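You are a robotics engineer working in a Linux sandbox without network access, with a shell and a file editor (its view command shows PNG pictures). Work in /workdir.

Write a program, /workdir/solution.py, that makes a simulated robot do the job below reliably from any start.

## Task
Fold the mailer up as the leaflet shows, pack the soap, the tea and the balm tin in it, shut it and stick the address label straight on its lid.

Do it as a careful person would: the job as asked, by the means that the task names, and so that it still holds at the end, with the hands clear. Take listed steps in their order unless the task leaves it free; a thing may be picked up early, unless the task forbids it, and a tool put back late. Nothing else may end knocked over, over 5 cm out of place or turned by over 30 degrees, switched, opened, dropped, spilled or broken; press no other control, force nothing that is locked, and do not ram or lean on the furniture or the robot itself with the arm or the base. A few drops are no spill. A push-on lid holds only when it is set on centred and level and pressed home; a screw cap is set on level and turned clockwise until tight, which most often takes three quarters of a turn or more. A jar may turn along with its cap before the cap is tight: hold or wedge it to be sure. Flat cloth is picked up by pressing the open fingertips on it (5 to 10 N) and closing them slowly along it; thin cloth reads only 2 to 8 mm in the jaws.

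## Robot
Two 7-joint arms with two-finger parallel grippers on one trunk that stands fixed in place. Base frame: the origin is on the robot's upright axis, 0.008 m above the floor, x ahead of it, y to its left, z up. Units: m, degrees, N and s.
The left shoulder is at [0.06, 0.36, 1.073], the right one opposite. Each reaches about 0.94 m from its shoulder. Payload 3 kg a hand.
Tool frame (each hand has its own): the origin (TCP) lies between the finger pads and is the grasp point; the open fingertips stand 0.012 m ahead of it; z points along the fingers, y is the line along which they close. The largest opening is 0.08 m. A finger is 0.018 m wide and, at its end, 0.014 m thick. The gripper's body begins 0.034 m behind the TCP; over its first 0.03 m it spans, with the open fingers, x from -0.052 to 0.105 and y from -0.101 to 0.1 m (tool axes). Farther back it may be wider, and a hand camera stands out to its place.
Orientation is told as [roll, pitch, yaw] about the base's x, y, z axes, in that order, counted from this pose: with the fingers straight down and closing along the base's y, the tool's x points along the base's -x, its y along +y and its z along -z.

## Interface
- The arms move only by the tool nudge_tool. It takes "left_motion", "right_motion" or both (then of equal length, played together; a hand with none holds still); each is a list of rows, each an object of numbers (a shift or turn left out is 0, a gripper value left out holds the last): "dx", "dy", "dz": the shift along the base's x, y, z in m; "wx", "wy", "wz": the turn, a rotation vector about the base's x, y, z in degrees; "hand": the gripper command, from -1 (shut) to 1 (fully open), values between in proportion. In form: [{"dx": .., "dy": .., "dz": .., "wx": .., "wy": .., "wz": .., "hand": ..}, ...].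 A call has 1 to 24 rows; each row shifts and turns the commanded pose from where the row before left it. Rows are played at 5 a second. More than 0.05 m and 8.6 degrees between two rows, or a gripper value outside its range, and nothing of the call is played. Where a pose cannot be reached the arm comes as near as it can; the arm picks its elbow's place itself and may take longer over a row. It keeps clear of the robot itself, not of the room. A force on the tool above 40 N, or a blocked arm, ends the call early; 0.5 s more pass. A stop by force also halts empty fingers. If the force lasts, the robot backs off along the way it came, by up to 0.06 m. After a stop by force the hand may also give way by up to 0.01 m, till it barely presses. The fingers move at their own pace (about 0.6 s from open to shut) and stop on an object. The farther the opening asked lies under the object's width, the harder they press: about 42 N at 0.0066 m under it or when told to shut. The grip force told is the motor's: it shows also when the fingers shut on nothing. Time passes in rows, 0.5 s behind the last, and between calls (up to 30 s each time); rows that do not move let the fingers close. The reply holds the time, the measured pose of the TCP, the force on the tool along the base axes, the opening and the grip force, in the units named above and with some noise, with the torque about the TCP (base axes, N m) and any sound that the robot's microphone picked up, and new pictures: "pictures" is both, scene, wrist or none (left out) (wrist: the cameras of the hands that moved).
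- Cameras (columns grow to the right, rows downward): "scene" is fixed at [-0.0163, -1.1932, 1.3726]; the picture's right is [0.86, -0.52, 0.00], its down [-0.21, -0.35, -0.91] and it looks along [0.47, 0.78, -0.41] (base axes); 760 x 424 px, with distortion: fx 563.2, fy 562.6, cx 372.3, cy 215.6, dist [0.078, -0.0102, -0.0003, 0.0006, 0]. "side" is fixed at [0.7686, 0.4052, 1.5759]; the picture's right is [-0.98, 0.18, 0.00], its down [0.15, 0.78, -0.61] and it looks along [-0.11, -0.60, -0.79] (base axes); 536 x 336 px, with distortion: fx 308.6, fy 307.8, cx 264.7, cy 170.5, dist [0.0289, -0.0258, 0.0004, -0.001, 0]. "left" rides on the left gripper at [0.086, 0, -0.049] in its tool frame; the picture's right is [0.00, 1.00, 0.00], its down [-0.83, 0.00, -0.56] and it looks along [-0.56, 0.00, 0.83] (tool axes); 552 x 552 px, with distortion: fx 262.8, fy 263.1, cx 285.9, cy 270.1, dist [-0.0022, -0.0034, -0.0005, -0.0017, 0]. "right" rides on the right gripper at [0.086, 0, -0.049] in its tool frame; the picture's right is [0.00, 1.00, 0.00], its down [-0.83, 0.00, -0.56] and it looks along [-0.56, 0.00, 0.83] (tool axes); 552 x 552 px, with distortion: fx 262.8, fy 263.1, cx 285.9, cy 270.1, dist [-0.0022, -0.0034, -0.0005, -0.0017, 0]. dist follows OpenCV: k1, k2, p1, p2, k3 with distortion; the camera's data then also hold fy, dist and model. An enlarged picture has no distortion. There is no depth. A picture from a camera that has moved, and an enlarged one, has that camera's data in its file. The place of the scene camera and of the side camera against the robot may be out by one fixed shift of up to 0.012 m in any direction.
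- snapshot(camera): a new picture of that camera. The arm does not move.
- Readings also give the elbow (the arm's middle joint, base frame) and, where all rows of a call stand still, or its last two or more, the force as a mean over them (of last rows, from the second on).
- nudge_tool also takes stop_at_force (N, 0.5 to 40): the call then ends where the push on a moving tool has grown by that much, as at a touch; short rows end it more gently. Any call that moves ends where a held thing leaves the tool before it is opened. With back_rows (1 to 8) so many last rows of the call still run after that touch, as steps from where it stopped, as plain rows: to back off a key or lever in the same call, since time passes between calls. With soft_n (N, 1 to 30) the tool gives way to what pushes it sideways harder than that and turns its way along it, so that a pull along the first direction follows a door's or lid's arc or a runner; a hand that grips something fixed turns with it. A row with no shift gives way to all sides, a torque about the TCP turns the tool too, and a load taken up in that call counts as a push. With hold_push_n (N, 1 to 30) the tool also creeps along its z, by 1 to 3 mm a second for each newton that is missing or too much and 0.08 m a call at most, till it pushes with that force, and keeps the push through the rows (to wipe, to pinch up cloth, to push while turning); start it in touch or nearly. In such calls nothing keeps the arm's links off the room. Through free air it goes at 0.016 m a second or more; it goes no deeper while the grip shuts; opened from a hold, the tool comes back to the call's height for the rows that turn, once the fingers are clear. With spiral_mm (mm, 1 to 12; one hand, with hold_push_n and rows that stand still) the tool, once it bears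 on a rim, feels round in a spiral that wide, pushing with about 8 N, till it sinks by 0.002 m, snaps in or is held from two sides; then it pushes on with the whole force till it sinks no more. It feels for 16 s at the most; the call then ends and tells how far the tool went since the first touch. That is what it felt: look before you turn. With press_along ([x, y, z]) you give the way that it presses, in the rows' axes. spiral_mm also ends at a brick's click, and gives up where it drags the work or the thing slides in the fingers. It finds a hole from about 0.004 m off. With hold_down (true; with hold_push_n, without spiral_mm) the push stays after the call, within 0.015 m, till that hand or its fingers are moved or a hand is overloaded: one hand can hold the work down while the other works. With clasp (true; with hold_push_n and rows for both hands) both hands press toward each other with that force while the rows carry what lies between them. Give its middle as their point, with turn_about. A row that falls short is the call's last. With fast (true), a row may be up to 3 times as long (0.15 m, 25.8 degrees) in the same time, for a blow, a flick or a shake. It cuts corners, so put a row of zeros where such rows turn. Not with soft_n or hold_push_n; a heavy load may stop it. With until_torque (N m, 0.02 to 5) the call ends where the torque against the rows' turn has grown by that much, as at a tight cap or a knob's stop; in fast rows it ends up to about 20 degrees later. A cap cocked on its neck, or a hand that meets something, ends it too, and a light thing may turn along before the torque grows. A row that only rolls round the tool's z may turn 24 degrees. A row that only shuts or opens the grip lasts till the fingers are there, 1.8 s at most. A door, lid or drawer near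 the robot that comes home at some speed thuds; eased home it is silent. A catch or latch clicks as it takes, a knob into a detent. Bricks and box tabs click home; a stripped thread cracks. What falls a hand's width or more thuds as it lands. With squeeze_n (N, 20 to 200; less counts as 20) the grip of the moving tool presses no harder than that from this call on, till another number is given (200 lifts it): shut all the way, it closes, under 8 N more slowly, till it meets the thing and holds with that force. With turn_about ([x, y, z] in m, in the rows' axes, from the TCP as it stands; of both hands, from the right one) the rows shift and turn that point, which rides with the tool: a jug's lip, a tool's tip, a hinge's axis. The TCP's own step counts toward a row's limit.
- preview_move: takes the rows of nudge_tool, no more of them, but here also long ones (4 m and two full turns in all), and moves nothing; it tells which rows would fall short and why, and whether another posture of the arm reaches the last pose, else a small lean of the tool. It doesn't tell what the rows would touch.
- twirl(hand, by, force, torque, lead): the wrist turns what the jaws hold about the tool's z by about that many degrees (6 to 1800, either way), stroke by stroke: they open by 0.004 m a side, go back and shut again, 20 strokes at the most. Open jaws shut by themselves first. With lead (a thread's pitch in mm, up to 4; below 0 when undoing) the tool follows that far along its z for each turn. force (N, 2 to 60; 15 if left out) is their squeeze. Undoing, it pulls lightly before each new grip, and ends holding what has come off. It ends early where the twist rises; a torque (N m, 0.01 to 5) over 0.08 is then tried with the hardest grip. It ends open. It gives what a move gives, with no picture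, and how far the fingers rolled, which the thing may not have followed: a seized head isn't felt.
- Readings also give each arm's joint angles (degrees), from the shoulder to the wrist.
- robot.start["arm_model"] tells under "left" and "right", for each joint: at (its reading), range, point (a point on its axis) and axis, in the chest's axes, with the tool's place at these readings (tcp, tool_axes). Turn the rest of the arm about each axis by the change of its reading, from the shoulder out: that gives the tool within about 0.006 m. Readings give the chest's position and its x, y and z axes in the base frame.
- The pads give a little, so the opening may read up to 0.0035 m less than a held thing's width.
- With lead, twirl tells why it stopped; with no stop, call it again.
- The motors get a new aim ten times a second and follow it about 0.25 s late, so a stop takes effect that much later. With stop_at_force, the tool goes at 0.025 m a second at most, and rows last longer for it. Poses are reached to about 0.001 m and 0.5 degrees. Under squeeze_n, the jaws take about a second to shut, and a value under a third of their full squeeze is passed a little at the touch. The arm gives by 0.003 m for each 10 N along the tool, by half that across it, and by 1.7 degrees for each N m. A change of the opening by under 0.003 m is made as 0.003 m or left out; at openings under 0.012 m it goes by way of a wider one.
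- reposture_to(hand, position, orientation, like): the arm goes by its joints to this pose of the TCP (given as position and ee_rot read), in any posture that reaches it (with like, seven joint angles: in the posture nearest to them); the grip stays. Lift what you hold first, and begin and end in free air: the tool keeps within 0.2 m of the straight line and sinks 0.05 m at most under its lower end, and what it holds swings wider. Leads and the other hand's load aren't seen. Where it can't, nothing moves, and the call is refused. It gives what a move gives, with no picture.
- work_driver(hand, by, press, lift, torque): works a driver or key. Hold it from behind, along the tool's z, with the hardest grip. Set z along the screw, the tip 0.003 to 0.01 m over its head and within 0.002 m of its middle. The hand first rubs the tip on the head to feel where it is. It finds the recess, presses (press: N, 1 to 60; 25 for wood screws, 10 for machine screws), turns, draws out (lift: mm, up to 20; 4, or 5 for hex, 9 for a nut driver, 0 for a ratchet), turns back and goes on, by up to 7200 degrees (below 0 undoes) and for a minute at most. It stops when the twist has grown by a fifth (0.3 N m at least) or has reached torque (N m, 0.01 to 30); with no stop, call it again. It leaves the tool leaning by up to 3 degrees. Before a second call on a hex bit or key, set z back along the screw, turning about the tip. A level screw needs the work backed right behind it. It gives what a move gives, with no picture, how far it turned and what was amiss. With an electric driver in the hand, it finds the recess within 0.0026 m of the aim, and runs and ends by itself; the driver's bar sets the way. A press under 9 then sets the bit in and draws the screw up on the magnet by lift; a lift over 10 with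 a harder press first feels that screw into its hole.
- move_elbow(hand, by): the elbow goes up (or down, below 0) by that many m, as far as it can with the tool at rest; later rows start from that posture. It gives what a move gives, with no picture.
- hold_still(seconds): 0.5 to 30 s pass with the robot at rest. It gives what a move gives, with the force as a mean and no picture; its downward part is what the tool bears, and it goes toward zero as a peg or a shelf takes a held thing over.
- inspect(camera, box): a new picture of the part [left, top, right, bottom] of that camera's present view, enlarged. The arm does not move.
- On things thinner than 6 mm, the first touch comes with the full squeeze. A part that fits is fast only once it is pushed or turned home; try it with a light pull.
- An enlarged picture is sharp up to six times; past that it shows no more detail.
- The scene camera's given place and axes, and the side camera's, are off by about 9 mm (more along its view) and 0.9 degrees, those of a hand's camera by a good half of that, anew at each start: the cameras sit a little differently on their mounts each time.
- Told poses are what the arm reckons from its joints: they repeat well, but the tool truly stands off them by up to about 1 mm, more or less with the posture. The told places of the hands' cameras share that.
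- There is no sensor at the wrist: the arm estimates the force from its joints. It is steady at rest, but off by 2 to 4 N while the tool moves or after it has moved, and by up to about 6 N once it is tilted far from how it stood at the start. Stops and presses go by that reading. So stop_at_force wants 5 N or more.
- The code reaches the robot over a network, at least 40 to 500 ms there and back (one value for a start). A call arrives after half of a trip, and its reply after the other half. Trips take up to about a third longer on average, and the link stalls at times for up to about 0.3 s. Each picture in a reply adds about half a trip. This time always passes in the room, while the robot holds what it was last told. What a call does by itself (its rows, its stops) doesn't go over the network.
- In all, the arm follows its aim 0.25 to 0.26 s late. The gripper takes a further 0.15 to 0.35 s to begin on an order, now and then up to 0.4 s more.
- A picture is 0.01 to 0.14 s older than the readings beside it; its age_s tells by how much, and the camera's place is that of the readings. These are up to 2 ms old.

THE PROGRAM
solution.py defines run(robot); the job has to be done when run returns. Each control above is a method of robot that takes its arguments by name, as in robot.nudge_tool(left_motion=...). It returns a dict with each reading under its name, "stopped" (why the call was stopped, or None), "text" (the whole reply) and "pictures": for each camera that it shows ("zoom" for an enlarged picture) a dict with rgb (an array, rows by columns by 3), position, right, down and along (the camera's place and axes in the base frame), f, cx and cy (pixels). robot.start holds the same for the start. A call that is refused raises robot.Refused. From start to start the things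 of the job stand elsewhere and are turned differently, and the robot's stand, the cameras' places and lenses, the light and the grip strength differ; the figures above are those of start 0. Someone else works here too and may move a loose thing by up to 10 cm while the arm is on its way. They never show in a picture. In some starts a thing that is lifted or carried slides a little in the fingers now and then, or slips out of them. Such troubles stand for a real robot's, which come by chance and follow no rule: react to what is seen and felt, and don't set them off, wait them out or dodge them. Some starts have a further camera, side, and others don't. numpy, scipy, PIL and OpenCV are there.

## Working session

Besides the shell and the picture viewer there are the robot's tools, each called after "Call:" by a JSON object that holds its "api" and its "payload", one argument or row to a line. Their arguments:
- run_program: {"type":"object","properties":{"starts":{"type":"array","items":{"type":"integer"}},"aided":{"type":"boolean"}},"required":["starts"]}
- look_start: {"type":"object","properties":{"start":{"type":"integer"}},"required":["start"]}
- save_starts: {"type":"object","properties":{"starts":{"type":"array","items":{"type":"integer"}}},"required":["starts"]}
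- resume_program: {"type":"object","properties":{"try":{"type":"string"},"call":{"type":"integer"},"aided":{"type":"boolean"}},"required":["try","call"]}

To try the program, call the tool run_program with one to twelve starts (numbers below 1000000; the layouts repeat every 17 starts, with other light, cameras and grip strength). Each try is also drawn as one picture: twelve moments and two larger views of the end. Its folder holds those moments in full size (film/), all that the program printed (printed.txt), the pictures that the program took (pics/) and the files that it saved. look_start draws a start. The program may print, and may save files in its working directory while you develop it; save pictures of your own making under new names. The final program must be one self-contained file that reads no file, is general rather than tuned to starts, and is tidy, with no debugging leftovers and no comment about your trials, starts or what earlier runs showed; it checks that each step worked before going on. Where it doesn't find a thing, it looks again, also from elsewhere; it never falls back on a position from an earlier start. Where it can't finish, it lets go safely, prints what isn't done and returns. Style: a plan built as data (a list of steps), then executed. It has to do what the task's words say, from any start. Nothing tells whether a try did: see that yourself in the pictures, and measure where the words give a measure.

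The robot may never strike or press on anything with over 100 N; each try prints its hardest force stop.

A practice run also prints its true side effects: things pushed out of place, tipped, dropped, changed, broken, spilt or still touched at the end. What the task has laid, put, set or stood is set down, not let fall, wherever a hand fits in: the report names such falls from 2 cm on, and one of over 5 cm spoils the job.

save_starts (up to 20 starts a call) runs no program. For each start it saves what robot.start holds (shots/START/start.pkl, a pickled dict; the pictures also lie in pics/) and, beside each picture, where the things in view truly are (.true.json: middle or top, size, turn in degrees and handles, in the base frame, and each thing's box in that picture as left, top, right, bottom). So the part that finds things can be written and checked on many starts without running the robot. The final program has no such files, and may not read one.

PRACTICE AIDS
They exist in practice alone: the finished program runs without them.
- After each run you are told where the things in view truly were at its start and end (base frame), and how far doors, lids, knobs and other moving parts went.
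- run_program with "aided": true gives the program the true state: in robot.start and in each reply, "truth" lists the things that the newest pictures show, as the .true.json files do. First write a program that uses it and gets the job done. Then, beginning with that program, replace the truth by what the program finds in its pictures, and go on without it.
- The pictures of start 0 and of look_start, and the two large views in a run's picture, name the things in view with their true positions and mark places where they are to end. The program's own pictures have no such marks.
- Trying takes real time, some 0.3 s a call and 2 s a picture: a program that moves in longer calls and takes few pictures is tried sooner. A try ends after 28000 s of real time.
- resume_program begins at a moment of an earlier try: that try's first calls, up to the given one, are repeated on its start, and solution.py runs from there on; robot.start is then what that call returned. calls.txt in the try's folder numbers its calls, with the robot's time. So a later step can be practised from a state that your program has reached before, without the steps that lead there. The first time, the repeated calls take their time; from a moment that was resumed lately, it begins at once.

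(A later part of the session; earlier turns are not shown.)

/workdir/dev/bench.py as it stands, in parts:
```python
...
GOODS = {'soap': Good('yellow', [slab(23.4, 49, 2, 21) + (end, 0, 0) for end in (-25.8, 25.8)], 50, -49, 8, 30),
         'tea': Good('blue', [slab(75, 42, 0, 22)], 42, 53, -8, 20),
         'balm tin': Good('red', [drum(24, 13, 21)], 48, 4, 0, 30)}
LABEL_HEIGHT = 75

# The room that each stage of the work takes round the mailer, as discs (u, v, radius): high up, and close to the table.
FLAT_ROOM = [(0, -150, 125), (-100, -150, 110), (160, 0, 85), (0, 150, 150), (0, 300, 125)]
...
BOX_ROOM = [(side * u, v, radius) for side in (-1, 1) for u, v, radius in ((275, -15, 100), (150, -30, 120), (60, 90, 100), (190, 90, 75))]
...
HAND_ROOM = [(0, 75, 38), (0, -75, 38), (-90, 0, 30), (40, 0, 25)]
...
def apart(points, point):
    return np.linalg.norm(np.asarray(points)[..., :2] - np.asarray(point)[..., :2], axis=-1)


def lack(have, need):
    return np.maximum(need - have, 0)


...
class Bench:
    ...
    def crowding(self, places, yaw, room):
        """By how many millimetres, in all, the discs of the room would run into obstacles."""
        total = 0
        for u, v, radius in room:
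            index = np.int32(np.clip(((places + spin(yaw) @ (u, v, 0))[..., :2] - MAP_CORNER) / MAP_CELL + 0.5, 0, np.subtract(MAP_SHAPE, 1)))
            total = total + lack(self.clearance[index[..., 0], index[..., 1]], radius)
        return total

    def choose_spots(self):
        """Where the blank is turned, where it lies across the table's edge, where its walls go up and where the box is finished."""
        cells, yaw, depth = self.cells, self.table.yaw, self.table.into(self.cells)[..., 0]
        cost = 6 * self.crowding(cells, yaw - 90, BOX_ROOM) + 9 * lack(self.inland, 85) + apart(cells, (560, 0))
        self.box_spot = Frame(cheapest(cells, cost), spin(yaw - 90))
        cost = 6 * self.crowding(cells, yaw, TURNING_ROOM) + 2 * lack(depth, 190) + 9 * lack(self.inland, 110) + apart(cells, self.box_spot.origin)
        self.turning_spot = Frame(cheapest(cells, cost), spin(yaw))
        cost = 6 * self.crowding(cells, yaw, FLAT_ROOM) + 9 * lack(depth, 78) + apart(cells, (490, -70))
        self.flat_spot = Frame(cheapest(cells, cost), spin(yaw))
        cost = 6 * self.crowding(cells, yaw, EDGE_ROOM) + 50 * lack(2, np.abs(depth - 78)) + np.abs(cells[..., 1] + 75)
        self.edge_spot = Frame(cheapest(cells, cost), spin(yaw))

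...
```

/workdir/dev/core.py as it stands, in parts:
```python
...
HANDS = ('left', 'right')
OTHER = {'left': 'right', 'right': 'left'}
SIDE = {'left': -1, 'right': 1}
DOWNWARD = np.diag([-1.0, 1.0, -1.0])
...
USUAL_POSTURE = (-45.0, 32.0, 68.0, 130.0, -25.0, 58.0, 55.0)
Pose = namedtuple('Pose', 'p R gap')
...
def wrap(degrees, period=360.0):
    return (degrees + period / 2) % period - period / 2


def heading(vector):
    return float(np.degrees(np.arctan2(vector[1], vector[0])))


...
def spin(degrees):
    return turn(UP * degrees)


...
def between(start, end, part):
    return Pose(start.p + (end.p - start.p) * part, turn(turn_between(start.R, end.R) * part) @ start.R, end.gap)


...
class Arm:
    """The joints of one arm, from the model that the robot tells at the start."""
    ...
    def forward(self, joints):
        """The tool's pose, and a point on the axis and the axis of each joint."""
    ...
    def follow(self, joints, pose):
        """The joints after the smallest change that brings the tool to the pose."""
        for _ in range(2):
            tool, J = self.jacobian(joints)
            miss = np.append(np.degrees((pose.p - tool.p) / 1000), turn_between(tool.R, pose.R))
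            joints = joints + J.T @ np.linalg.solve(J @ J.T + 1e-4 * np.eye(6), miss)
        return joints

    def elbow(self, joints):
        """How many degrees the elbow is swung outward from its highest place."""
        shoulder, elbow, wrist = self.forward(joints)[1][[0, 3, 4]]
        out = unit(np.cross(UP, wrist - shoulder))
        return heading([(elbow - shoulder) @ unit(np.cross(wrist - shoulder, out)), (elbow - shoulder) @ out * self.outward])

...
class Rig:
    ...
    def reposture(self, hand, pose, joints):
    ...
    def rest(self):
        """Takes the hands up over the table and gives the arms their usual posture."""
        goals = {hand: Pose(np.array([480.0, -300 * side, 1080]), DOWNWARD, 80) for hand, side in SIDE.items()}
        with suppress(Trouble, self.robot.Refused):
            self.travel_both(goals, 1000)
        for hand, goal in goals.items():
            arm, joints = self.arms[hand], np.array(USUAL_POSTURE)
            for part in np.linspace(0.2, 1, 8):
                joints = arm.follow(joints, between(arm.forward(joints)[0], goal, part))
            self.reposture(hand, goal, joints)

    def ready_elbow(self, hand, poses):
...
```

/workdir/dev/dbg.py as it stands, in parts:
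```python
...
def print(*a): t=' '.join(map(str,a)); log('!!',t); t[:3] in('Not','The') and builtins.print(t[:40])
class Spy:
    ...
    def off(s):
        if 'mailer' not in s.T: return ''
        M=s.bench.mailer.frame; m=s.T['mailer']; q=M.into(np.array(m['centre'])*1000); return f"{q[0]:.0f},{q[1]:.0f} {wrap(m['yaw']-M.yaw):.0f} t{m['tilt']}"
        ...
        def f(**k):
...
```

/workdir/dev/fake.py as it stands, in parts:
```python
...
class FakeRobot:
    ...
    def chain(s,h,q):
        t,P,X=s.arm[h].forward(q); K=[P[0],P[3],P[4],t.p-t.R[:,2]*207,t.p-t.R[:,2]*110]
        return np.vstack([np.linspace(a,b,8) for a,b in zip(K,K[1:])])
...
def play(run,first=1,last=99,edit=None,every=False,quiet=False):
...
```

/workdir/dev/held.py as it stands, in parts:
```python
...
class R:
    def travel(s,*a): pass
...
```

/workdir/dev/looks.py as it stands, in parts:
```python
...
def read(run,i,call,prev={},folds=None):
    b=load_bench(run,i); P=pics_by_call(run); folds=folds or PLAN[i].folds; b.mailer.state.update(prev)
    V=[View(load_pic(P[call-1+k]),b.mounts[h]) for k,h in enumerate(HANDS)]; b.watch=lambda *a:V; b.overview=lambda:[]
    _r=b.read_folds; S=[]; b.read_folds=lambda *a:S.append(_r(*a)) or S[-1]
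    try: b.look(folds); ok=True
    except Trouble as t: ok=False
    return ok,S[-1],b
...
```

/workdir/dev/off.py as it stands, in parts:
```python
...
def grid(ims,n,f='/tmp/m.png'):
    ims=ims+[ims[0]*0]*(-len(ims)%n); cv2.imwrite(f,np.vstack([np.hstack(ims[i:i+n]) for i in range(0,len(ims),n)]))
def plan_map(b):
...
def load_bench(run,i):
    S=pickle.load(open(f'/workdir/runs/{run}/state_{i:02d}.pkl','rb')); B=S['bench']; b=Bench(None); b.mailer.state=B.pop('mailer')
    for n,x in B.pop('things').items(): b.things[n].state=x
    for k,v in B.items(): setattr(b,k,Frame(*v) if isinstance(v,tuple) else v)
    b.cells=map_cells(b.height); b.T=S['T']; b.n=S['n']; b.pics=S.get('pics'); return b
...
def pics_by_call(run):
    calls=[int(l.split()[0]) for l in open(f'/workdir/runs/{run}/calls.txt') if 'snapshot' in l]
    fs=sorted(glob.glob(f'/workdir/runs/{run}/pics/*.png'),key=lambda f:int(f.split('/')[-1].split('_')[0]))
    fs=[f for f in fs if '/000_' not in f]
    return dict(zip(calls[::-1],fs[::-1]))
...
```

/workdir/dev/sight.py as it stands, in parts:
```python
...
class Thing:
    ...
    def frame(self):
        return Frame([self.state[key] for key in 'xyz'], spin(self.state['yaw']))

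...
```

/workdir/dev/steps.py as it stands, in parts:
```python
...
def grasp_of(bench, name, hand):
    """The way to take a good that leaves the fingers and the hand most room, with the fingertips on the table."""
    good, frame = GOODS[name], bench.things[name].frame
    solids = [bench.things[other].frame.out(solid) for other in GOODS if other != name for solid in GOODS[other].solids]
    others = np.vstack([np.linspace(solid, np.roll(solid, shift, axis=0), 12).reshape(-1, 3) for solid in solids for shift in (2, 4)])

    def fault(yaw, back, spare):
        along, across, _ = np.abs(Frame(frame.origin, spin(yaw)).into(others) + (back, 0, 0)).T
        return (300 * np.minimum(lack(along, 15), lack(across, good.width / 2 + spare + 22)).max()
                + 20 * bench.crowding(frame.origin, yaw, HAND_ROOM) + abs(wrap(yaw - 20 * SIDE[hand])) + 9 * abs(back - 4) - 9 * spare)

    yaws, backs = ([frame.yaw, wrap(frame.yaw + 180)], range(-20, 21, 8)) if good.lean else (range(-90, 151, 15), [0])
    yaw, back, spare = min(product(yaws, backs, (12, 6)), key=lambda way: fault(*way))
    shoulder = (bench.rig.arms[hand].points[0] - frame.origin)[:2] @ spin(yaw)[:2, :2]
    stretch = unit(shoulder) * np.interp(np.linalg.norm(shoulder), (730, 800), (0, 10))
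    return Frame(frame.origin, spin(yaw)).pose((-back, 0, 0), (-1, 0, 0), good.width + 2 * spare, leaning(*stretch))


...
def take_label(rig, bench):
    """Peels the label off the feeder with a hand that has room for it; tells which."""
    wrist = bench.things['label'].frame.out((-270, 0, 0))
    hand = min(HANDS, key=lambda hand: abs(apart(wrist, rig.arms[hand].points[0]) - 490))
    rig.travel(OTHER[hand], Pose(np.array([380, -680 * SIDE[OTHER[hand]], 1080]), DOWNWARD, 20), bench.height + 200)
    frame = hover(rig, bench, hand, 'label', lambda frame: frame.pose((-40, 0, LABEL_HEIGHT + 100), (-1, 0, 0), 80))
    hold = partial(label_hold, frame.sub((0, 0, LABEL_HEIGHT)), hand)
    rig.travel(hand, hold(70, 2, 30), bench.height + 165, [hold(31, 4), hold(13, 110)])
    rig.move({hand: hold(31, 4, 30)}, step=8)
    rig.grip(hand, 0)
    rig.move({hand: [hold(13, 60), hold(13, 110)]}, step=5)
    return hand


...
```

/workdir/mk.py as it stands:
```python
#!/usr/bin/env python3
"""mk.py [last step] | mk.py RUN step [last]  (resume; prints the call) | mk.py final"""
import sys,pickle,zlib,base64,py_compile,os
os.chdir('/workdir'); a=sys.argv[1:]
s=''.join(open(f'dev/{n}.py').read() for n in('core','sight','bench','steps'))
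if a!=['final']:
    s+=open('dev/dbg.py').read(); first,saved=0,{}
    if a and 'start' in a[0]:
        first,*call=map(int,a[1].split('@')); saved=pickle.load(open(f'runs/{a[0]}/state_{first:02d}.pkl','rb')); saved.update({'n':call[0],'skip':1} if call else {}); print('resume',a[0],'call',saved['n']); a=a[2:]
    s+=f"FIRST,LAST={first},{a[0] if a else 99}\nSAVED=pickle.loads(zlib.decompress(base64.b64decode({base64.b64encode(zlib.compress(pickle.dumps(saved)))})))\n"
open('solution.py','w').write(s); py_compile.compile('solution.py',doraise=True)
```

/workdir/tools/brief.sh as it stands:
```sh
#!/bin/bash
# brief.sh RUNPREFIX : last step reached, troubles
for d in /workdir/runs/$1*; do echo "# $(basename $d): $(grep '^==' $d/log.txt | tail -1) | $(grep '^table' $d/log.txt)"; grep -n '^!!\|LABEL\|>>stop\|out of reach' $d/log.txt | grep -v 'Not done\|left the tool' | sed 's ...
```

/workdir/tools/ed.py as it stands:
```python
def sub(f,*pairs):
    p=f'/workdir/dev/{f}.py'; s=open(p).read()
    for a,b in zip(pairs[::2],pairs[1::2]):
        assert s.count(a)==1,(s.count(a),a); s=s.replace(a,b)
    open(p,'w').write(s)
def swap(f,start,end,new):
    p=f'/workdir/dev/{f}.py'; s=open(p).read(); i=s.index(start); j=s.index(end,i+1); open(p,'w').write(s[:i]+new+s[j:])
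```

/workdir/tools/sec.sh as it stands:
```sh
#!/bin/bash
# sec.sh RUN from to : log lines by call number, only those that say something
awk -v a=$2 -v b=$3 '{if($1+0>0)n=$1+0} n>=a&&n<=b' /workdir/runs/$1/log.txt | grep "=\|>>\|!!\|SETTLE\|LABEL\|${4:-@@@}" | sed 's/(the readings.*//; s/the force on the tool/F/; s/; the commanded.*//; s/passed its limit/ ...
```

Call:
{"api": "run_program", "payload": {
  "starts": [1700,1702],
  "aided": true
}}

```text
start 1700: the program ran to its end; ended at 1047 s after 502 calls; force stops 0; side effects: none; picture: runs/111_start1700/film.png
truly, at the start (base frame, m): mailer middle [0.637, -0.127, 0.733], turned -126.0 degrees; soap middle [0.547, 0.117, 0.743], turned 62.0 degrees; mailer inside top [0.641, -0.129, 0.735], turned -126.0 degrees; tea middle [0.832, 0.137, 0.743], turned -127.0 degrees; balm tin middle [0.717, -0.559, 0.742], turned 5.0 degrees; address label middle [0.9, -0.338, 0.807], turned -98.0 degrees; mailer left front ear middle [0.645, 0.019, 0.733], turned to -0.0 degrees (shut 90.0, open 0.0); mailer front wall middle [0.572, -0.081, 0.733], turned to -0.0 degrees (shut 90.0, open 0.0); mailer right inner wall middle [0.526, -0.283, 0.733], turned to 0.0 degrees (shut 90.0, open 0.0); mailer right wall top middle [0.543, -0.259, 0.733], turned to 0.0 degrees (shut 90.0, open 0.0); mailer right outer wall middle [0.561, -0.234, 0.733], turned to -0.0 degrees (shut 90.0, open 0.0); mailer right back ear middle [0.63, -0.273, 0.733], turned to 0.0 degrees (shut 90.0, open 0.0); mailer left outer wall middle [0.714, -0.02, 0.733], turned to -0.0 degrees (shut 90.0, open 0.0); mailer right front ear middle [0.502, -0.181, 0.733], turned to -0.0 degrees (shut 90.0, open 0.0); mailer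 left wall top middle [0.731, 0.005, 0.733], turned to 0.0 degrees (shut 90.0, open 0.0); mailer right lid wing middle [0.702, -0.311, 0.733], turned to 0.0 degrees (shut 90.0, open 0.0)
truly, at the end (base frame, m): mailer middle [0.569, 0.011, 0.733], turned -82.0 degrees; soap middle [0.564, 0.058, 0.746], turned 8.0 degrees; mailer inside top [0.573, 0.012, 0.735], turned -82.0 degrees; tea middle [0.577, -0.04, 0.746], turned -82.0 degrees; balm tin middle [0.567, 0.008, 0.745], turned -2.0 degrees; address label middle [0.572, 0.012, 0.788], turned -81.0 degrees; mailer left wall top middle [0.555, 0.111, 0.789], turned to 83.5 degrees (shut 90.0, open 0.0); mailer right wall top middle [0.583, -0.088, 0.788], turned to 88.4 degrees (shut 90.0, open 0.0); mailer right front ear middle [0.553, -0.092, 0.759], turned to 89.4 degrees (shut 90.0, open 0.0); mailer left outer wall middle [0.554, 0.114, 0.761], turned to 89.5 degrees (shut 90.0, open 0.0); mailer left front ear middle [0.525, 0.106, 0.759], turned to 89.4 degrees (shut 90.0, open 0.0); mailer left inner wall middle [0.555, 0.107, 0.762], turned to 95.7 degrees (shut 90.0, open 0.0); mailer left lid wing middle [0.557, 0.101, 0.766], turned to 94.4 degrees (shut 90.0, open 0.0); mailer right outer wall middle [0.583, -0.091, 0.761], turned to 89.5 degrees (shut 90.0, open 0.0); mailer right lid wing middle [0.582, -0.078, 0.766], turned to 94.8 degrees (shut 90.0, open 0.0); mailer right inner wall middle [0.582, -0.084, 0.761], turned to 90.9 degrees (shut 90.0, open 0.0)
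truly, parts that move: mailer left front ear turns from 90 (shut) to 0 (open) degrees: -0 at the start, -0.8 to 166.3 on the way, 89.4 at the end; mailer front wall turns from 90 (shut) to 0 (open) degrees: -0 at the start, -0 to 90.1 on the way, 89.3 at the end; mailer right inner wall turns from 90 (shut) to 0 (open) degrees: 0 at the start, 0 to 107.9 on the way, 90.9 at the end; mailer right wall top turns from 90 (shut) to 0 (open) degrees: 0 at the start, -0.5 to 99.5 on the way, 88.4 at the end; mailer right outer wall turns from 90 (shut) to 0 (open) degrees: -0 at the start, -2.1 to 90.4 on the way, 89.5 at the end; mailer right back ear turns from 90 (shut) to 0 (open) degrees: 0 at the start, -9.6 to 154.1 on the way, 89.5 at the end; mailer left outer wall turns from 90 (shut) to 0 (open) degrees: -0 at the start, -2.5 to 90.3 on the way, 89.5 at the end; mailer right front ear turns from 90 (shut) to 0 (open) degrees: -0 at the start, -0.8 to 172 on the way, 89.4 at the end
The mailer is folded, packed, shut and l

start 1702: the program ran to its end; ended at 1112 s after 491 calls; force stops 0; side effects: none; picture: runs/111_start1702/film.png
truly, at the start (base frame, m): mailer middle [0.414, 0.06, 0.747], turned -94.0 degrees; soap middle [0.577, 0.354, 0.757], turned -23.0 degrees; mailer inside top [0.418, 0.06, 0.749], turned -94.0 degrees; tea middle [0.57, 0.253, 0.757], turned -89.0 degrees; balm tin middle [0.618, -0.204, 0.756], turned 29.0 degrees; address label middle [0.512, -0.326, 0.821], turned -103.0 degrees; mailer left inner wall middle [0.428, 0.252, 0.747], turned to 0.0 degrees (shut 90.0, open 0.0); mailer left wall top middle [0.426, 0.221, 0.747], turned to 0.0 degrees (shut 90.0, open 0.0); mailer left outer wall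 middle [0.424, 0.191, 0.747], turned to -0.0 degrees (shut 90.0, open 0.0); mailer left back ear middle [0.501, 0.176, 0.747], turned to 0.0 degrees (shut 90.0, open 0.0); mailer right lid wing middle [0.564, -0.064, 0.747], turned to 0.0 degrees (shut 90.0, open 0.0); mailer right back ear middle [0.483, -0.068, 0.747], turned to 0.0 degrees (shut 90.0, open 0.0); mailer left front ear middle [0.345, 0.189, 0.747], turned to -0.0 degrees (shut 90.0, open 0.0); label feeder middle [0.551, -0.335, 0.783], turned -103.0 degrees; mailer left lid wing middle [0.581, 0.159, 0.747], turned to 0.0 degrees (shut 90.0, open 0.0); mailer right inner wall middle [0.399, -0.131, 0.747], turned to 0.0 degrees (shut 90.0, open 0.0)
truly, at the end (base frame, m): mailer middle [0.574, 0.115, 0.747], turned -85.0 degrees; soap middle [0.571, 0.162, 0.76], turned 5.0 degrees; mailer inside top [0.578, 0.116, 0.749], turned -85.0 degrees; tea middle [0.58, 0.064, 0.76], turned -86.0 degrees; balm tin middle [0.631, -0.214, 0.756], turned 65.0 degrees; address label middle [0.512, -0.326, 0.821], turned -103.0 degrees; mailer left lid wing middle [0.634, 0.233, 0.851], turned to -1.3 degrees (shut 90.0, open 0.0); mailer tuck flap middle [0.666, 0.123, 0.922], turned to 1.2 degrees (shut 90.0, open 0.0); mailer left wall top middle [0.566, 0.215, 0.803], turned to 81.4 degrees (shut 90.0, open 0.0); label feeder middle [0.551, -0.335, 0.783], turned -103.0 degrees; mailer left front ear middle [0.536, 0.212, 0.774], turned to 89.4 degrees (shut 90.0, open 0.0); mailer left outer wall middle [0.566, 0.218, 0.775], turned to 89.5 degrees (shut 90.0, open 0.0); mailer left inner wall middle [0.566, 0.211, 0.777], turned to 97.8 degrees (shut 90.0, open 0.0); mailer lid middle [0.643, 0.121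, 0.851], turned to -17.5 degrees (shut 90.0, open 0.0); mailer left back ear middle [0.596, 0.218, 0.774], turned to 89.5 degrees (shut 90.0, open 0.0); mailer front wall middle [0.522, 0.111, 0.775], turned to 89.2 degrees (shut 90.0, open 0.0)
truly, parts that move: mailer left inner wall turns from 90 (shut) to 0 (open) degrees: 0 at the start, -0.2 to 103.5 on the way, 97.8 at the end; mailer left wall top turns from 90 (shut) to 0 (open) degrees: 0 at the start, -0.3 to 99.4 on the way, 81.4 at the end; mailer left outer wall turns from 90 (shut) to 0 (open) degrees: -0 at the start, -1.9 to 90.4 on the way, 89.5 at the end; mailer left back ear turns from 90 (shut) to 0 (open) degrees: 0 at the start, -10 to 148 on the way, 89.5 at the end; mailer right lid wing turns from 90 (shut) to 0 (open) degrees: 0 at the start, -1.4 to 0.1 on the way, -1.3 at the end; mailer right back ear turns from 90 (shut) to 0 (open) degrees: 0 at the start, -10 to 155.1 on the way, 89.4 at the end; mailer left front ear turns from 90 (shut) to 0 (open) degrees: -0 at the start, -1 to 169.8 on the way, 89.4 at the end; mailer left lid wing turns from 90 (shut) to 0 (open) degrees: 0 at the start, -1.4 to 0.1 on the way, -1.3 at the end
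Not done: pack the balm tin; fold the le
```

```bash
cd /workdir && tools/brief.sh 111 8; sed -n '/^== 18/,$p' runs/111_start1702/log.txt | head -22 | sed 's/(the readings.*//; s/; the commanded.*//' | cut -c1-190; grep -A3 '^== 3' runs/111_start1702/log.txt | cut -c1-150; cat > /tmp/t.py <<'E'
exec(open('/workdir/dev/off.py').read()); exec(open('/workdir/dev/steps.py').read())
b=load_bench('111_start1702',18); S=pickle.load(open('/workdir/runs/111_start1702/state_18.pkl','rb'))
class R: arms={h:Arm({**S['start'],'chest position':[0,0,1.073]},h) for h in HANDS}
b.rig=R; g=grasp_of(b,'balm tin','right'); print(g.p,heading(-g.R[:,0]),g.gap)
o=b.things['balm tin'].frame.origin; print([(y,round(float(b.crowding(o,y,HAND_ROOM)))) for y in range(-90,151,15)])
fs=sorted(glob.glob('/workdir/runs/111_start1702/settle_*'))
P=pics_by_call('111_start1702'); n=[int(f[-7:-4]) for f in fs if int(f[-7:-4])>b.n][0]
grid([cv2.imread(P[n])[:480,:480],cv2.resize(plan_map(b),None,fx=2,fy=2)],2,'/tmp/a.png')
E
python /tmp/t.py
```

```text
# 111_start1700: == 23 stick the label on (call 470) | table [476.2   0.  730.7] 0.5 box [564.   0.] turn [664.   0.] flat [556. -72.] edge [556. -76.]
288: 456 shut_lid  |1,-2 -1 t0|| >>right hand out of reach, approached as far as the arm can: row 4 (row 4: the arm would meet the other arm; sho
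303: HELD LABEL 0.71 {'aside': 0.6, 'ahead': 5.9, 'skew': -1.0, 'droop': -3.9} [-1.5  4.7 49.4]
313: LABEL 0.86 [1.  1.2 1.1] -1.3
314:!! The mailer is folded, packed, shut and labelled.
# 111_start1702: == 18 pack the balm tin (call 372) | table [306.    0.  745.8] 1.4 box [568. 112.] turn [520. 100.] flat [500.  20.] edge [384. -76.]
23:!! Could not move the balm tin out of the way: the balm tin is not in the hand.
232:!! Could not pack the balm tin: the balm tin is not in the hand.
236:!! After trying to pack the balm tin, the balm tin does not show in the box.
239: 401 pick_up/travel  |0,-2 0 t0|| >>right hand out of reach, approached as far as the arm can: row 2 (row 2: joint 7 at its end (1 is at the shoul
240:!! Could not pack the balm tin: the right arm cannot reach.
244:!! After trying to pack the balm tin, the balm tin does not show in the box.
245: 418 hover/travel  |1,-3 0 t0|| >>right hand out of reach, approached as far as the arm can: row 13 (row 13: joint 7 at its end (1 is at the sho
247: 420 pick_up/travel  |1,-3 0 t0|| >>right hand out of reach, approached as far as the arm can: row 2 (row 2: joint 7 at its end (1 is at the shoul
== 18 pack the balm tin (call 372)
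 374 SETTLE balm tin True 0.72 [ 664. -204.] [-1.3 -0.2]
 377 pick_up/grip  |1,-3 0 t0|| g46.0 
 379 pack/travel  |1,-3 0 t0|| >>stopped in row 5 (right hand): the held thing left the tool
!! Could not pack the balm tin: the balm tin is not in the hand.
 381 let_go/grip  |1,-3 0 t0|| g79.6 
 383 let_go/grip  |1,-3 0 t0|| g25.0 
 390 LOOK 0.78 off 0,-2 0 t0 Lid=-17
!! After trying to pack the balm tin, the balm tin does not show in the box.
 395 SETTLE balm tin True 1.00 [ 632. -214.] [-1.1  0.4]
 400 SETTLE balm tin True 0.84 [ 630. -215.] [0.8 1.3]
 401 pick_up/travel  |0,-2 0 t0|| >>right hand out of reach, approached as far as the arm can: row 2 (row 2: joint 7 at its end (1 is at the shoul
!! Could not pack the balm tin: the right arm cannot reach.
 402 let_go/grip  |0,-2 0 t0|| g79.6 
 404 let_go/grip  |0,-2 0 t0|| g80.1 
 412 LOOK 0.83 off 1,-3 0 t0 Lid=-17
!! After trying to pack the balm tin, the balm tin does not show in the box.
 418 hover/travel  |1,-3 0 t0|| >>right hand out of reach, approached as far as the arm can: row 13 (row 13: joint 7 at its end (1 is at the sho
 419 SETTLE balm tin True 1.00 [ 630. -215.] [0.8 1.1]
 420 pick_up/travel  |1,-3 0 t0|| >>right hand out of reach, approached as far as the arm can: row 2 (row 2: joint 7 at its end (1 is at the shoul
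!! Could not pack the balm tin: the right arm cannot reach.
 421 let_go/grip  |1,-3 0 t0|| g79.6 
== 3 move the balm tin out of the way (call 46)
 50 SETTLE balm tin True 0.92 [ 619. -206.] [-0.6  1.7]
 53 pick_up/grip  |0,-0 0 t0|| g46.0 
 55 set_down/travel  |0,-0 0 t0|| >>stopped in row 4 (right hand): the held thing left the tool; the commanded pose is now the measured one
[ 663.2 -202.   758.1] 15.000000000000002 72
[(-90, 0), (-75, 0), (-60, 4), (-45, 17), (-30, 26), (-15, 24), (0, 4), (15, 0), (30, 7), (45, 18), (60, 34), (75, 22), (90, 0), (105, 0), (120, 4), (135, 17), (150, 26)]
```

View /tmp/a.png

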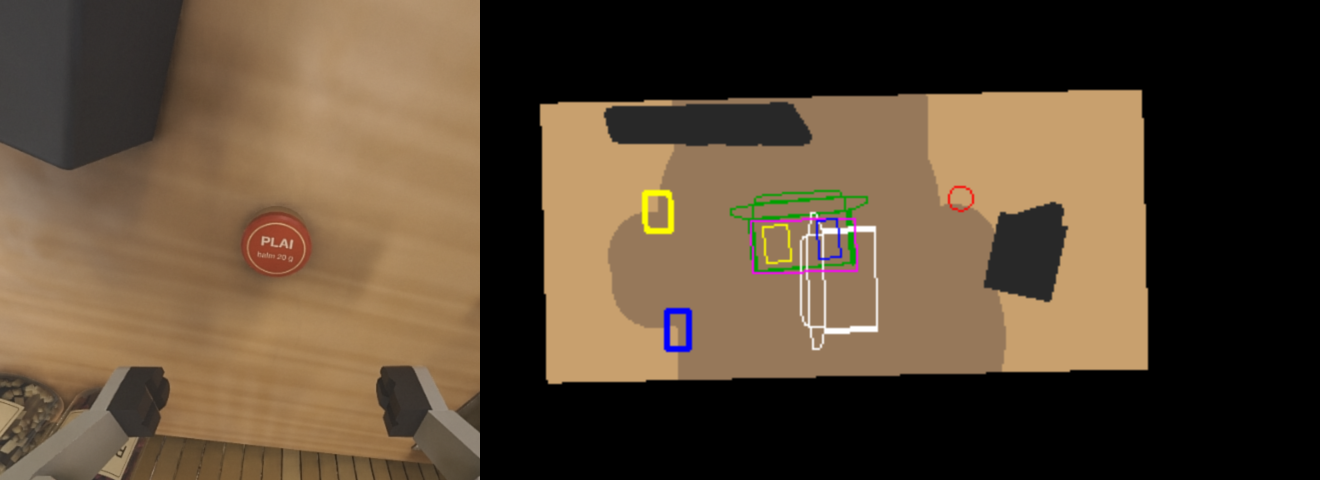

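```bash
cd /workdir && sed -n '/^\(37[3-7]\|39[6-9]\|40[01]\|41[6-9]\) /p' runs/111_start1702/joints.txt | cut -d'|' -f2; python -c "
import pickle; S=pickle.load(open('/workdir/runs/111_start1702/state_18.pkl','rb')); print([S['start']['arm_model'][h]['range'] for h in('left','right')])"; grep -h 'pick_up/grip' runs/10[689]*/joints.txt | awk -F'|' '{split($1,a," "); split($2,b," "); printf "%s/%s ", a[length(a)], b[7]}'; echo; sed -n '/^45[0-8] /p' runs/111_start1700/joints.txt; cat dev/fake.py
```

```text
 -42   54   66  107  -58   61   34 hover/travel
 -38   60   58  105  -64   56   35 pick_up/travel
 -36   62   56  104  -66   53   36 pack/pick_up
 -36   62   55  104  -66   53   36 pick_up/grip
 -48   62   75  110  -67   68 -139 hover/travel
 -51   72   82  110  -75   76 -137 ready_elbow/reposture
 -52   82   88  109  -83   85 -135 ready_elbow/reposture
 -52   91   93  111  -90   93 -209 hover/travel
 -53   88   91  112  -88   90 -209 pick_up/travel
 -67   63   91  125  -67   76 -118 hover/travel
 -66   78   96  124  -76   88 -114 ready_elbow/reposture
 -55   91   91  113  -90   92 -209 hover/travel
[[[-164.0, 164.0], [-99.0, 99.0], [-164.0, 164.0], [6.0, 174.0], [-164.0, 164.0], [-33.0, 179.0], [-209.0, 119.0]], [[-164.0, 164.0], [-99.0, 99.0], [-164.0, 164.0], [6.0, 174.0], [-164.0, 164.0], [-33.0, 179.0], [-209.0, 119.0]]]
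-16/-23 -10/37 -9/37 104/-34 83/36 5/36 42/-10 33/-10 -7/24 54/-22 -33/-22 33/42 47/-12 46/-12 -10/39 30/-30 -28/-30 55/-10 42/-10 -12/26 -15/37 -7/37 16/37 57/-4 80/37 51/-10 -13/19 37/40 37/38 9/-43 -17/-43 44/-12 44/-12 -6/1 38/-40 30/-12 17/-12 -12/10 92/-31 76/-31 32/-10 26/37 33/-17 -13/20 -7/-23 68/-23 42/-10 64/-10 -7/36 -11/-31 65/-31 30/27 48/-14 37/-14 -6/25 54/-14 24/-14 75/-10 47/-10 -7/27 
450 nudge  -30   46   70  116  -50   51   58| -76   57  103  137  -57   68  -11 shut_lid/travel
451 repos  -34   59   79  114  -63   60   64| -76   57  103  137  -57   68  -11 ready_elbow/reposture
452 repos  -36   74   87  113  -76   73   68| -76   57  103  137  -57   68  -11 ready_elbow/reposture
453 nudge  -32   65   76  130 -111   65   98| -76   57  103  137  -57   68  -11 shut_lid
454 nudge  -32   64   76  130 -111   65   98| -36   81   72   92  -81   72 -135 shut_lid/travel
455 nudge  -32   64   76  130 -111   65   98| -11   84   73   76  -80   75 -126 shut_lid
456 nudge  -32   64   76  130 -111   65   98| -15   83   72   84  -80   73 -122 shut_lid
457 nudge  -29   64   72  130 -119   68  103| -16   82   71   86  -82   72 -121 shut_lid
458 nudge  -28   65   70  129 -121   67  104| -17   83   72   88  -84   70 -119 shut_lid
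# offline stand-in robot (kinematics only): FakeRobot() for Rig; .report() lists ease / clearances per step
import sys,pickle,functools,traceback,itertools
exec(''.join(open(f'/workdir/dev/{n}.py').read() for n in('off','steps','geo')))
from scipy.spatial import cKDTree
_cloud=functools.lru_cache(None)(hand_cloud)
def hand_cloud(gap): return _cloud(round(gap/4)*4)
@functools.lru_cache(None)
def _tree(g):
    C=np.vstack(list(_cloud(g).values())); return cKDTree(C),C[::5]
def hands_apart(a,b):
    t,_=_tree(round(a.gap/8)*8); _,C=_tree(round(b.gap/8)*8)
    return min(99,t.query((b.p+C@b.R.T-a.p)@a.R,distance_upper_bound=60)[0].min())
class FakeRobot:
    Refused=ValueError
    def __init__(s,n=15):
        s.start=pickle.load(open(f'/workdir/shots/{n%17}/start.pkl','rb')); s.step=0; s.arm={h:Arm(s.start,h) for h in HANDS}
        s.q={h:s.arm[h].zero.copy() for h in HANDS}; s.pose={h:s.arm[h].tool._replace(gap=80) for h in HANDS}; s.log=[]; s.n=0; s.el=0
        s.start.update(s.reply())
    def reply(s):
        r={'text':'','stopped':None}; s.n+=1
        for h in HANDS:
            p=s.pose[h]; r.update({h+'_position':list(p.p/1000),h+'_ee_rot':list(Rotation.from_matrix(p.R@DOWNWARD).as_euler('xyz',degrees=True)),h+'_gripper_width':max(p.gap,2.9)/1000,h+'_joint angles':list(s.q[h]),h+'_finger_force':0,h+'_wrist_force':[0,0,0]})
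        return r
    def tag(s): return '/'.join([x.name for x in traceback.extract_stack()[1:-2] if x.name not in('move','run','<module>','travel','grip','bear','ready_elbow','travel_both','_drag','play','_look')][-1:])
    def nudge_tool(s,**k):
        hs=[h for h in HANDS if h+'_motion' in k]; tag=f'{s.step} '+s.tag()+':'+''.join(h[0] for h in hs)
        for i in range(len(k[hs[0]+'_motion'])):
            for h in hs:
                r=k[h+'_motion'][i]; p=s.pose[h]; d=np.array([r['dx'],r['dy'],r['dz']]); w=[r['wx'],r['wy'],r['wz']]
                assert np.linalg.norm(d)<=.05 and np.linalg.norm(w)<=8.6
                s.pose[h]=Pose(p.p+d*1000,turn(w)@p.R,(r['hand']+1)*40); s.q[h]=s.arm[h].follow(s.q[h],s.pose[h])
            s.log.append((tag,dict(s.pose),dict(s.q),s.el))
        return s.reply()
    def reposture_to(s,hand,position,orientation,like): s.q[hand]=np.array(like); s.el+=1; s.pose[hand]=Pose(np.array(position)*1000,Rotation.from_euler('xyz',orientation,degrees=True).as_matrix()@DOWNWARD,s.pose[hand].gap); return s.reply()
    def chain(s,h,q):
        t,P,X=s.arm[h].forward(q); K=[P[0],P[3],P[4],t.p-t.R[:,2]*207,t.p-t.R[:,2]*110]
        return np.vstack([np.linspace(a,b,8) for a,b in zip(K,K[1:])])
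    def report(s,every=False):
        for tag,g in itertools.groupby(s.log,lambda x:x[0]):
            g=list(g); q6=lim=hh=aa=999; sw=[]; miss=q4=0
            for _,p,q,_ in g[::2]+g[-1:]:
                for h in HANDS:
                    if h[0] in tag.split(':')[1]:
                        a=s.arm[h]; q6=min(q6,q[h][5]); q4=max(q4,q[h][3]); m=np.min([q[h]-a.range[:,0],a.range[:,1]-q[h]],0); sw.append(a.elbow(q[h])); miss=max(miss,np.linalg.norm(a.forward(q[h])[0].p-p[h].p))
                        if m.min()<lim: lim,j=m.min(),m.argmin()+1
                if np.linalg.norm(p['left'].p-p['right'].p)<330: hh=min(hh,hands_apart(p['left'],p['right']))
                aa=min(aa,np.linalg.norm(s.chain('left',q['left'])[:,None]-s.chain('right',q['right']),axis=2).min())
            if every or q6<10 or lim<8 or q4>163 or hh<10 or aa<125 or miss>2: print(f'  {tag:24s} q6 {q6:.0f} q4 {q4:.0f} lim{j} {lim:.0f} el {min(sw):.0f}..{max(sw):.0f}'+f' hands {hh:.0f}'*int(hh<15)+f' arms {aa:.0f}'*int(aa<140)+f' miss {miss:.0f}'*int(miss>2))
        s.log=[]
def _look(b,folds=None):
    b.mailer.state.update({n:u for n,(_,u) in (folds or {}).items()}); m=b.mailer.frame.out((0,50*cos(b.mailer.state['back wall']),0))
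    b.watch(m) if b.mailer.state['lid']<80 else b.watch(m,100,300,220,52); return b.mailer.frame
Bench.look=_look; Bench.view=lambda b,h:None; Bench.settle=lambda *a:True
Thing.fit=lambda *a,**k:1
_d=drag
def _drag(rig,b,m,shift,sweep):
    _d(rig,b,m,shift,sweep); y=wrap(b.mailer.state['yaw']+.8*sweep); p=m+shift-spin(y)@b.mailer.frame.into(m); b.mailer.state.update(x=p[0],y=p[1],yaw=y)
drag=_drag
def press_on(rig,hand,pose,force): rig.move({hand:pose})
def pinch_board(rig,hand,*a): rig.grip(hand,0)
def check_held(*a): pass
def play(run,first=1,last=99,edit=None,every=False,quiet=False):
    r=FakeRobot(int(run.split('start')[1])); rig=Rig(r); b=load_bench(run,1); b.rig=rig; b.choose_spots()
    if edit: edit(b)
    rig.rest()
    for i,st in enumerate(PLAN[:last]):
        r.step=i
        if i<first:
            b.mailer.state.update({n:u for n,(_,u) in (st.folds or {}).items()})
            for k,sp in((4,b.edge_spot),(6,b.flat_spot),(9,b.box_spot)):
                if i==k: b.mailer.state.update(x=sp.origin[0],y=sp.origin[1],yaw=sp.yaw)
            if i==first-1: b.look(); r.log=[]
            continue
        st.action(rig,b,*st.arguments)
        if st.folds is not None: b.look(st.folds)
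    if not quiet: print(run,'edge',round(b.table.origin[0]),round(b.table.yaw),'flat',b.flat_spot.origin[:2],'box',b.box_spot.origin[:2],'swings',r.el); r.report(every)
    return r,b
if __name__=='__main__' and len(sys.argv)>2:
    for run in sys.argv[3:]: play(run,int(sys.argv[1]),int(sys.argv[2]))
```

```bash
cd /workdir && python - <<'E'
exec(open('/workdir/tools/ed.py').read())
sub('core','''    def elbow(self, joints):''','''    def usual(self, pose):
        """The joints for the pose, as reached from the usual posture."""
        joints = np.array(USUAL_POSTURE)
        for part in np.linspace(0.2, 1, 8):
            joints = self.follow(joints, between(self.forward(joints)[0], pose, part))
        return joints

    def elbow(self, joints):''','''            arm, joints = self.arms[hand], np.array(USUAL_POSTURE)
            for part in np.linspace(0.2, 1, 8):
                joints = arm.follow(joints, between(arm.forward(joints)[0], goal, part))
            self.reposture(hand, goal, joints)
''','''            self.reposture(hand, goal, self.arms[hand].usual(goal))
''')
E
cat > /tmp/t.py <<'E'
exec(open('/workdir/dev/fake.py').read())
r=FakeRobot(2)
for h in HANDS:
    a=r.arm[h]
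    for p in ((480,225),(800,100),(400,450),(700,450)):
        P=np.array([p[0],-SIDE[h]*p[1],800.]); print(h,p,[a.usual(Pose(P,spin(y)@DOWNWARD,0))[6].round() for y in(-45,0,45,120)],end='; ')
    print()
play('111_start1702',22,24,every=True)
E
python /tmp/t.py; sed -n 288p runs/111_start1700/log.txt; grep -l 'meet the other' runs/09*/log.txt runs/1*/log.txt
```

```text
left (480, 225) [np.float64(17.0), np.float64(56.0), np.float64(95.0), np.float64(159.0)]; left (800, 100) [np.float64(-10.0), np.float64(34.0), np.float64(77.0), np.float64(148.0)]; left (400, 450) [np.float64(-12.0), np.float64(26.0), np.float64(64.0), np.float64(128.0)]; left (700, 450) [np.float64(-21.0), np.float64(20.0), np.float64(61.0), np.float64(128.0)]; 
right (480, 225) [np.float64(95.0), np.float64(56.0), np.float64(17.0), np.float64(-53.0)]; right (800, 100) [np.float64(77.0), np.float64(34.0), np.float64(-10.0), np.float64(-83.0)]; right (400, 450) [np.float64(64.0), np.float64(26.0), np.float64(-12.0), np.float64(-81.0)]; right (700, 450) [np.float64(61.0), np.float64(21.0), np.float64(-21.0), np.float64(-92.0)]; 
111_start1702 edge 306 1 flat [500.  20.] box [568. 112.] swings 17
  22 shut_lid:l            q6 46 q4 143 lim4 31 el 32..66
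  22 shut_lid:r            q6 54 q4 131 lim2 20 el 34..60
  22 shut_lid:lr           q6 53 q4 143 lim2 22 el 55..59
  22 shut_lid:l            q6 57 q4 149 lim7 20 el 55..56
  22 shut_lid:r            q6 60 q4 103 lim2 19 el 55..60
  22 shut_lid:l            q6 56 q4 145 lim7 25 el 56..61
  22 watch:lr              q6 32 q4 146 lim4 28 el 36..67
  23 take_label:r          q6 32 q4 153 lim1 18 el 36..54
  23 hover:l               q6 50 q4 146 lim4 28 el 46..67
  23 take_label:l          q6 55 q4 88 lim2 29 el 33..51
  23 stick_label:l         q6 46 q4 138 lim2 35 el 29..52
  23 sight_label:r         q6 60 q4 141 lim1 18 el 34..53
  23 stick_label:l         q6 48 q4 139 lim5 34 el 32..36
  23 stand_aside:r         q6 48 q4 132 lim4 42 el 34..59
  23 stick_label:r         q6 51 q4 132 lim2 21 el 33..74 hands 13 miss 2
  23 stick_label:l         q6 19 q4 150 lim5 16 el 22..36
  23 stand_aside:l         q6 38 q4 149 lim4 25 el 54..58
  23 stick_label:r         q6 51 q4 97 lim2 24 el 35..47
  23 watch:lr              q6 39 q4 146 lim2 24 el 46..76
 456 shut_lid  |1,-2 -1 t0|| >>right hand out of reach, approached as far as the arm can: row 4 (row 4: the arm would meet the other arm; sho
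runs/093_start23/log.txt
runs/108_start20/log.txt
runs/111_start1700/log.txt
```

```bash
cd /workdir && grep -H 'meet the other' runs/09*/log.txt runs/1*/log.txt | cut -c1-130; cat > /tmp/t.py <<'E'
exec(open('/workdir/dev/fake.py').read())
r=FakeRobot(2)
for run in "093_start23 106_start25 106_start26 106_start27 108_start20 108_start29 108_start30 109_start28 109_start31 109_start32 109_start33 111_start1700".split():
    best=(999,)
    for l in open(f'/workdir/runs/{run}/joints.txt'):
        if 'shut_lid' not in l: continue
        n=re.findall(r'-?\d+',l); q=np.array(n[1:15],float); A,B=r.chain('left',q[:7]),r.chain('right',q[7:]); D=np.linalg.norm(A[:,None]-B,axis=2); i,j=np.unravel_index(D.argmin(),D.shape)
        if D.min()<best[0]: best=(round(D.min()),n[0],int(i),int(j),A[i].round(),B[j].round(),round(r.arm['left'].elbow(q[:7])),round(r.arm['right'].elbow(q[7:])))
    print(run,*best,round(load_bench(run,22).mailer.state['yaw']))
E
python /tmp/t.py; tools/sec.sh 111_start1700 453 470 shut_lid
```

```text
runs/093_start23/log.txt: 477 shut_lid  |2,0 -0 t0|| >>right hand out of reach, approached as far as the arm can: row 5 (row 5: th
runs/108_start20/log.txt: 575 shut_lid Tk=89 |2,-7 -0 t0||2,6,2 >>right hand out of reach, approached as far as the arm can: row 6
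runs/111_start1700/log.txt: 456 shut_lid  |1,-2 -1 t0|| >>right hand out of reach, approached as far as the arm can: row 4 (row 4:
093_start23 180 477 31 17 [440.  -0. 957.] [ 602.  -59. 1009.] 53 73 -84
106_start25 175 441 31 29 [445.  22. 901.] [617.  -3. 917.] 42 62 -94
106_start26 175 441 31 28 [440.   6. 896.] [612.  -5. 926.] 54 70 -91
106_start27 177 450 31 29 [423.  28. 894.] [599.  34. 908.] 53 67 -85
108_start20 174 579 31 28 [395.  41. 894.] [565.  62. 920.] 61 69 -79
108_start29 178 450 31 28 [437.  11. 887.] [612.  -1. 918.] 50 63 -90
108_start30 177 419 31 28 [437.   9. 893.] [612.   8. 922.] 48 70 -87
109_start28 175 463 31 29 [443.  15. 892.] [616.   3. 911.] 51 62 -94
109_start31 177 458 31 29 [450.  14. 896.] [625. -11. 913.] 51 71 -95
109_start32 173 423 31 28 [446.   9. 899.] [616. -14. 921.] 50 61 -93
109_start33 181 434 31 28 [440.  14. 885.] [617.   5. 917.] 50 71 -88
111_start1700 178 456 31 14 [446.   4. 946.] [ 577. -102. 1001.] 61 72 -81
 453 shut_lid Lid=40 Tk=85 |1,-2 -1 t0|| 
 456 shut_lid  |1,-2 -1 t0|| >>right hand out of reach (row 4: the arm would meet the other arm; sho
 457 shut_lid Lid=47 Tk=101 |2,-3 -1 t0||-0,3,4 
 458 shut_lid Lid=53 Tk=114 |2,-3 -1 t0||2,-0,6 
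 459 shut_lid Lid=60 |1,-2 -1 t0||2,-1,6 
 460 shut_lid Tk=109 |1,-2 -1 t0||2,-2,12 
 461 shut_lid Lid=66 Tk=104 |1,-2 -1 t0||1,-1,6 
 462 shut_lid Lid=72 |1,-2 -1 t0||2,-1,5 
 465 shut_lid Lid=91 Tk=88 |1,-2 -1 t0|| 
 470 LOOK 0.62 off 0,-4 -1 t0 LW=93 Lid=98(91) RW=94 Tk=88
== 23 stick the label on (call 470)
```

```bash
cd /workdir && python - <<'E'
exec(open('/workdir/tools/ed.py').read())
sub('bench',"self.crowding(cells, yaw - 90, BOX_ROOM)","self.crowding(cells, BOX_YAW, BOX_ROOM)","spin(yaw - 90))","spin(BOX_YAW))","LABEL_HEIGHT = 75\n","LABEL_HEIGHT = 75\nBOX_YAW = -95\n")
sub('steps','''    good, frame = GOODS[name], bench.things[name].frame
''','''    good, frame, arm = GOODS[name], bench.things[name].frame, bench.rig.arms[hand]
    wrist = arm.usual(Pose(frame.origin, DOWNWARD, 0))[6] - arm.range[6].mean()
''','''                + 20 * bench.crowding(frame.origin, yaw, HAND_ROOM) + abs(wrap(yaw - 20 * SIDE[hand])) + 9 * abs(back - 4) - 9 * spare)''',
'''                + 20 * bench.crowding(frame.origin, yaw, HAND_ROOM) + 100 * lack(148, abs(wrap(wrist - SIDE[hand] * yaw)))
                + abs(wrap(yaw - 20 * SIDE[hand])) + 9 * abs(back - 4) - 9 * spare)''',
"(range(-90, 151, 15), [0])","(range(-150, 151, 15), [0])","(bench.rig.arms[hand].points[0] - frame.origin)","(arm.points[0] - frame.origin)",
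'''    rig.travel(OTHER[hand], Pose(np.array([380, -680 * SIDE''','''    rig.rest()
    rig.travel(OTHER[hand], Pose(np.array([420, -680 * SIDE''')
E
cat > /tmp/t.py <<'E'
exec(open('/workdir/dev/off.py').read())
for run in "111_start1700 091_start18 111_start1702 108_start20 091_start21 092_start22 093_start23 090_start24 106_start25 106_start26 106_start27 109_start28 108_start29 108_start30 109_start31 109_start32 109_start33".split():
    try: b=load_bench(run,1)
    except Exception as e: print(run,'-'); continue
    o=b.box_spot; c0=b.crowding(o.origin,o.yaw,BOX_ROOM); b.choose_spots(); n=b.box_spot; c=b.crowding(n.origin,n.yaw,BOX_ROOM)
    if c or c0 or apart(n.origin,(560,0))>9: print(run,round(o.yaw),o.origin[:2],round(float(c0)),'>',n.origin[:2],round(float(c)))
E
python /tmp/t.py; python dev/fake.py 1 24 111_start1702 108_start20 111_start1700
```

```text
091_start18 -96 [572.   0.] 0 > [572.   0.] 0
111_start1702 -89 [568. 112.] 0 > [560. 116.] 0
108_start20 -83 [520.  48.] 0 > [544.   8.] 0
090_start24 -
106_start27 -87 [544.  28.] 0 > [552.   0.] 0Traceback (most recent call last):
  File "/workdir/dev/fake.py", line 79, in <module>
    for run in sys.argv[3:]: play(run,int(sys.argv[1]),int(sys.argv[2]))
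                             ~~~~^^^^^^^^^^^^^^^^^^^^^^^^^^^^^^^^^^^^^^^
  File "/workdir/dev/fake.py", line 74, in play
    st.action(rig,b,*st.arguments)
    ~~~~~~~~~^^^^^^^^^^^^^^^^^^^^^
  File "<string>", line 495, in lock_first_side
  File "<string>", line 488, in roll_side
Trouble: the tabs do not click home
```

```bash
cd /workdir && sed -i "s/r={'text':'',/r={'text':'click click',/" dev/fake.py && python dev/fake.py 1 24 111_start1702 108_start20 111_start1700; ./mk.py
```

```text
111_start1702 edge 306 1 flat [500.  20.] box [560. 116.] swings 66
  12 raise_back:r          q6 51 q4 112 lim7 6 el 42..51
  13 roll_side:r           q6 35 q4 133 lim7 27 el 50..61 hands 9
  13 work_tabs:r           q6 38 q4 114 lim2 29 el 54..59 hands 6
  13 roll_side:r           q6 47 q4 119 lim7 31 el 53..55 hands 6
108_start20 edge 306 7 flat [488. -72.] box [544.   8.] swings 54
  12 raise_back:r          q6 44 q4 126 lim7 3 el 40..48
  13 roll_side:r           q6 28 q4 142 lim7 31 el 44..55 hands 9
  13 work_tabs:r           q6 31 q4 126 lim2 35 el 47..53 hands 6
  13 roll_side:r           q6 38 q4 132 lim7 36 el 46..49 hands 6
111_start1700 edge 476 0 flat [556. -72.] box [564.   0.] swings 47
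  12 raise_back:r          q6 46 q4 123 lim7 6 el 43..51
  13 roll_side:r           q6 31 q4 139 lim2 34 el 48..58 hands 9
  13 work_tabs:r           q6 35 q4 123 lim2 31 el 51..57 hands 6
  13 roll_side:r           q6 42 q4 129 lim2 36 el 50..53 hands 6
```

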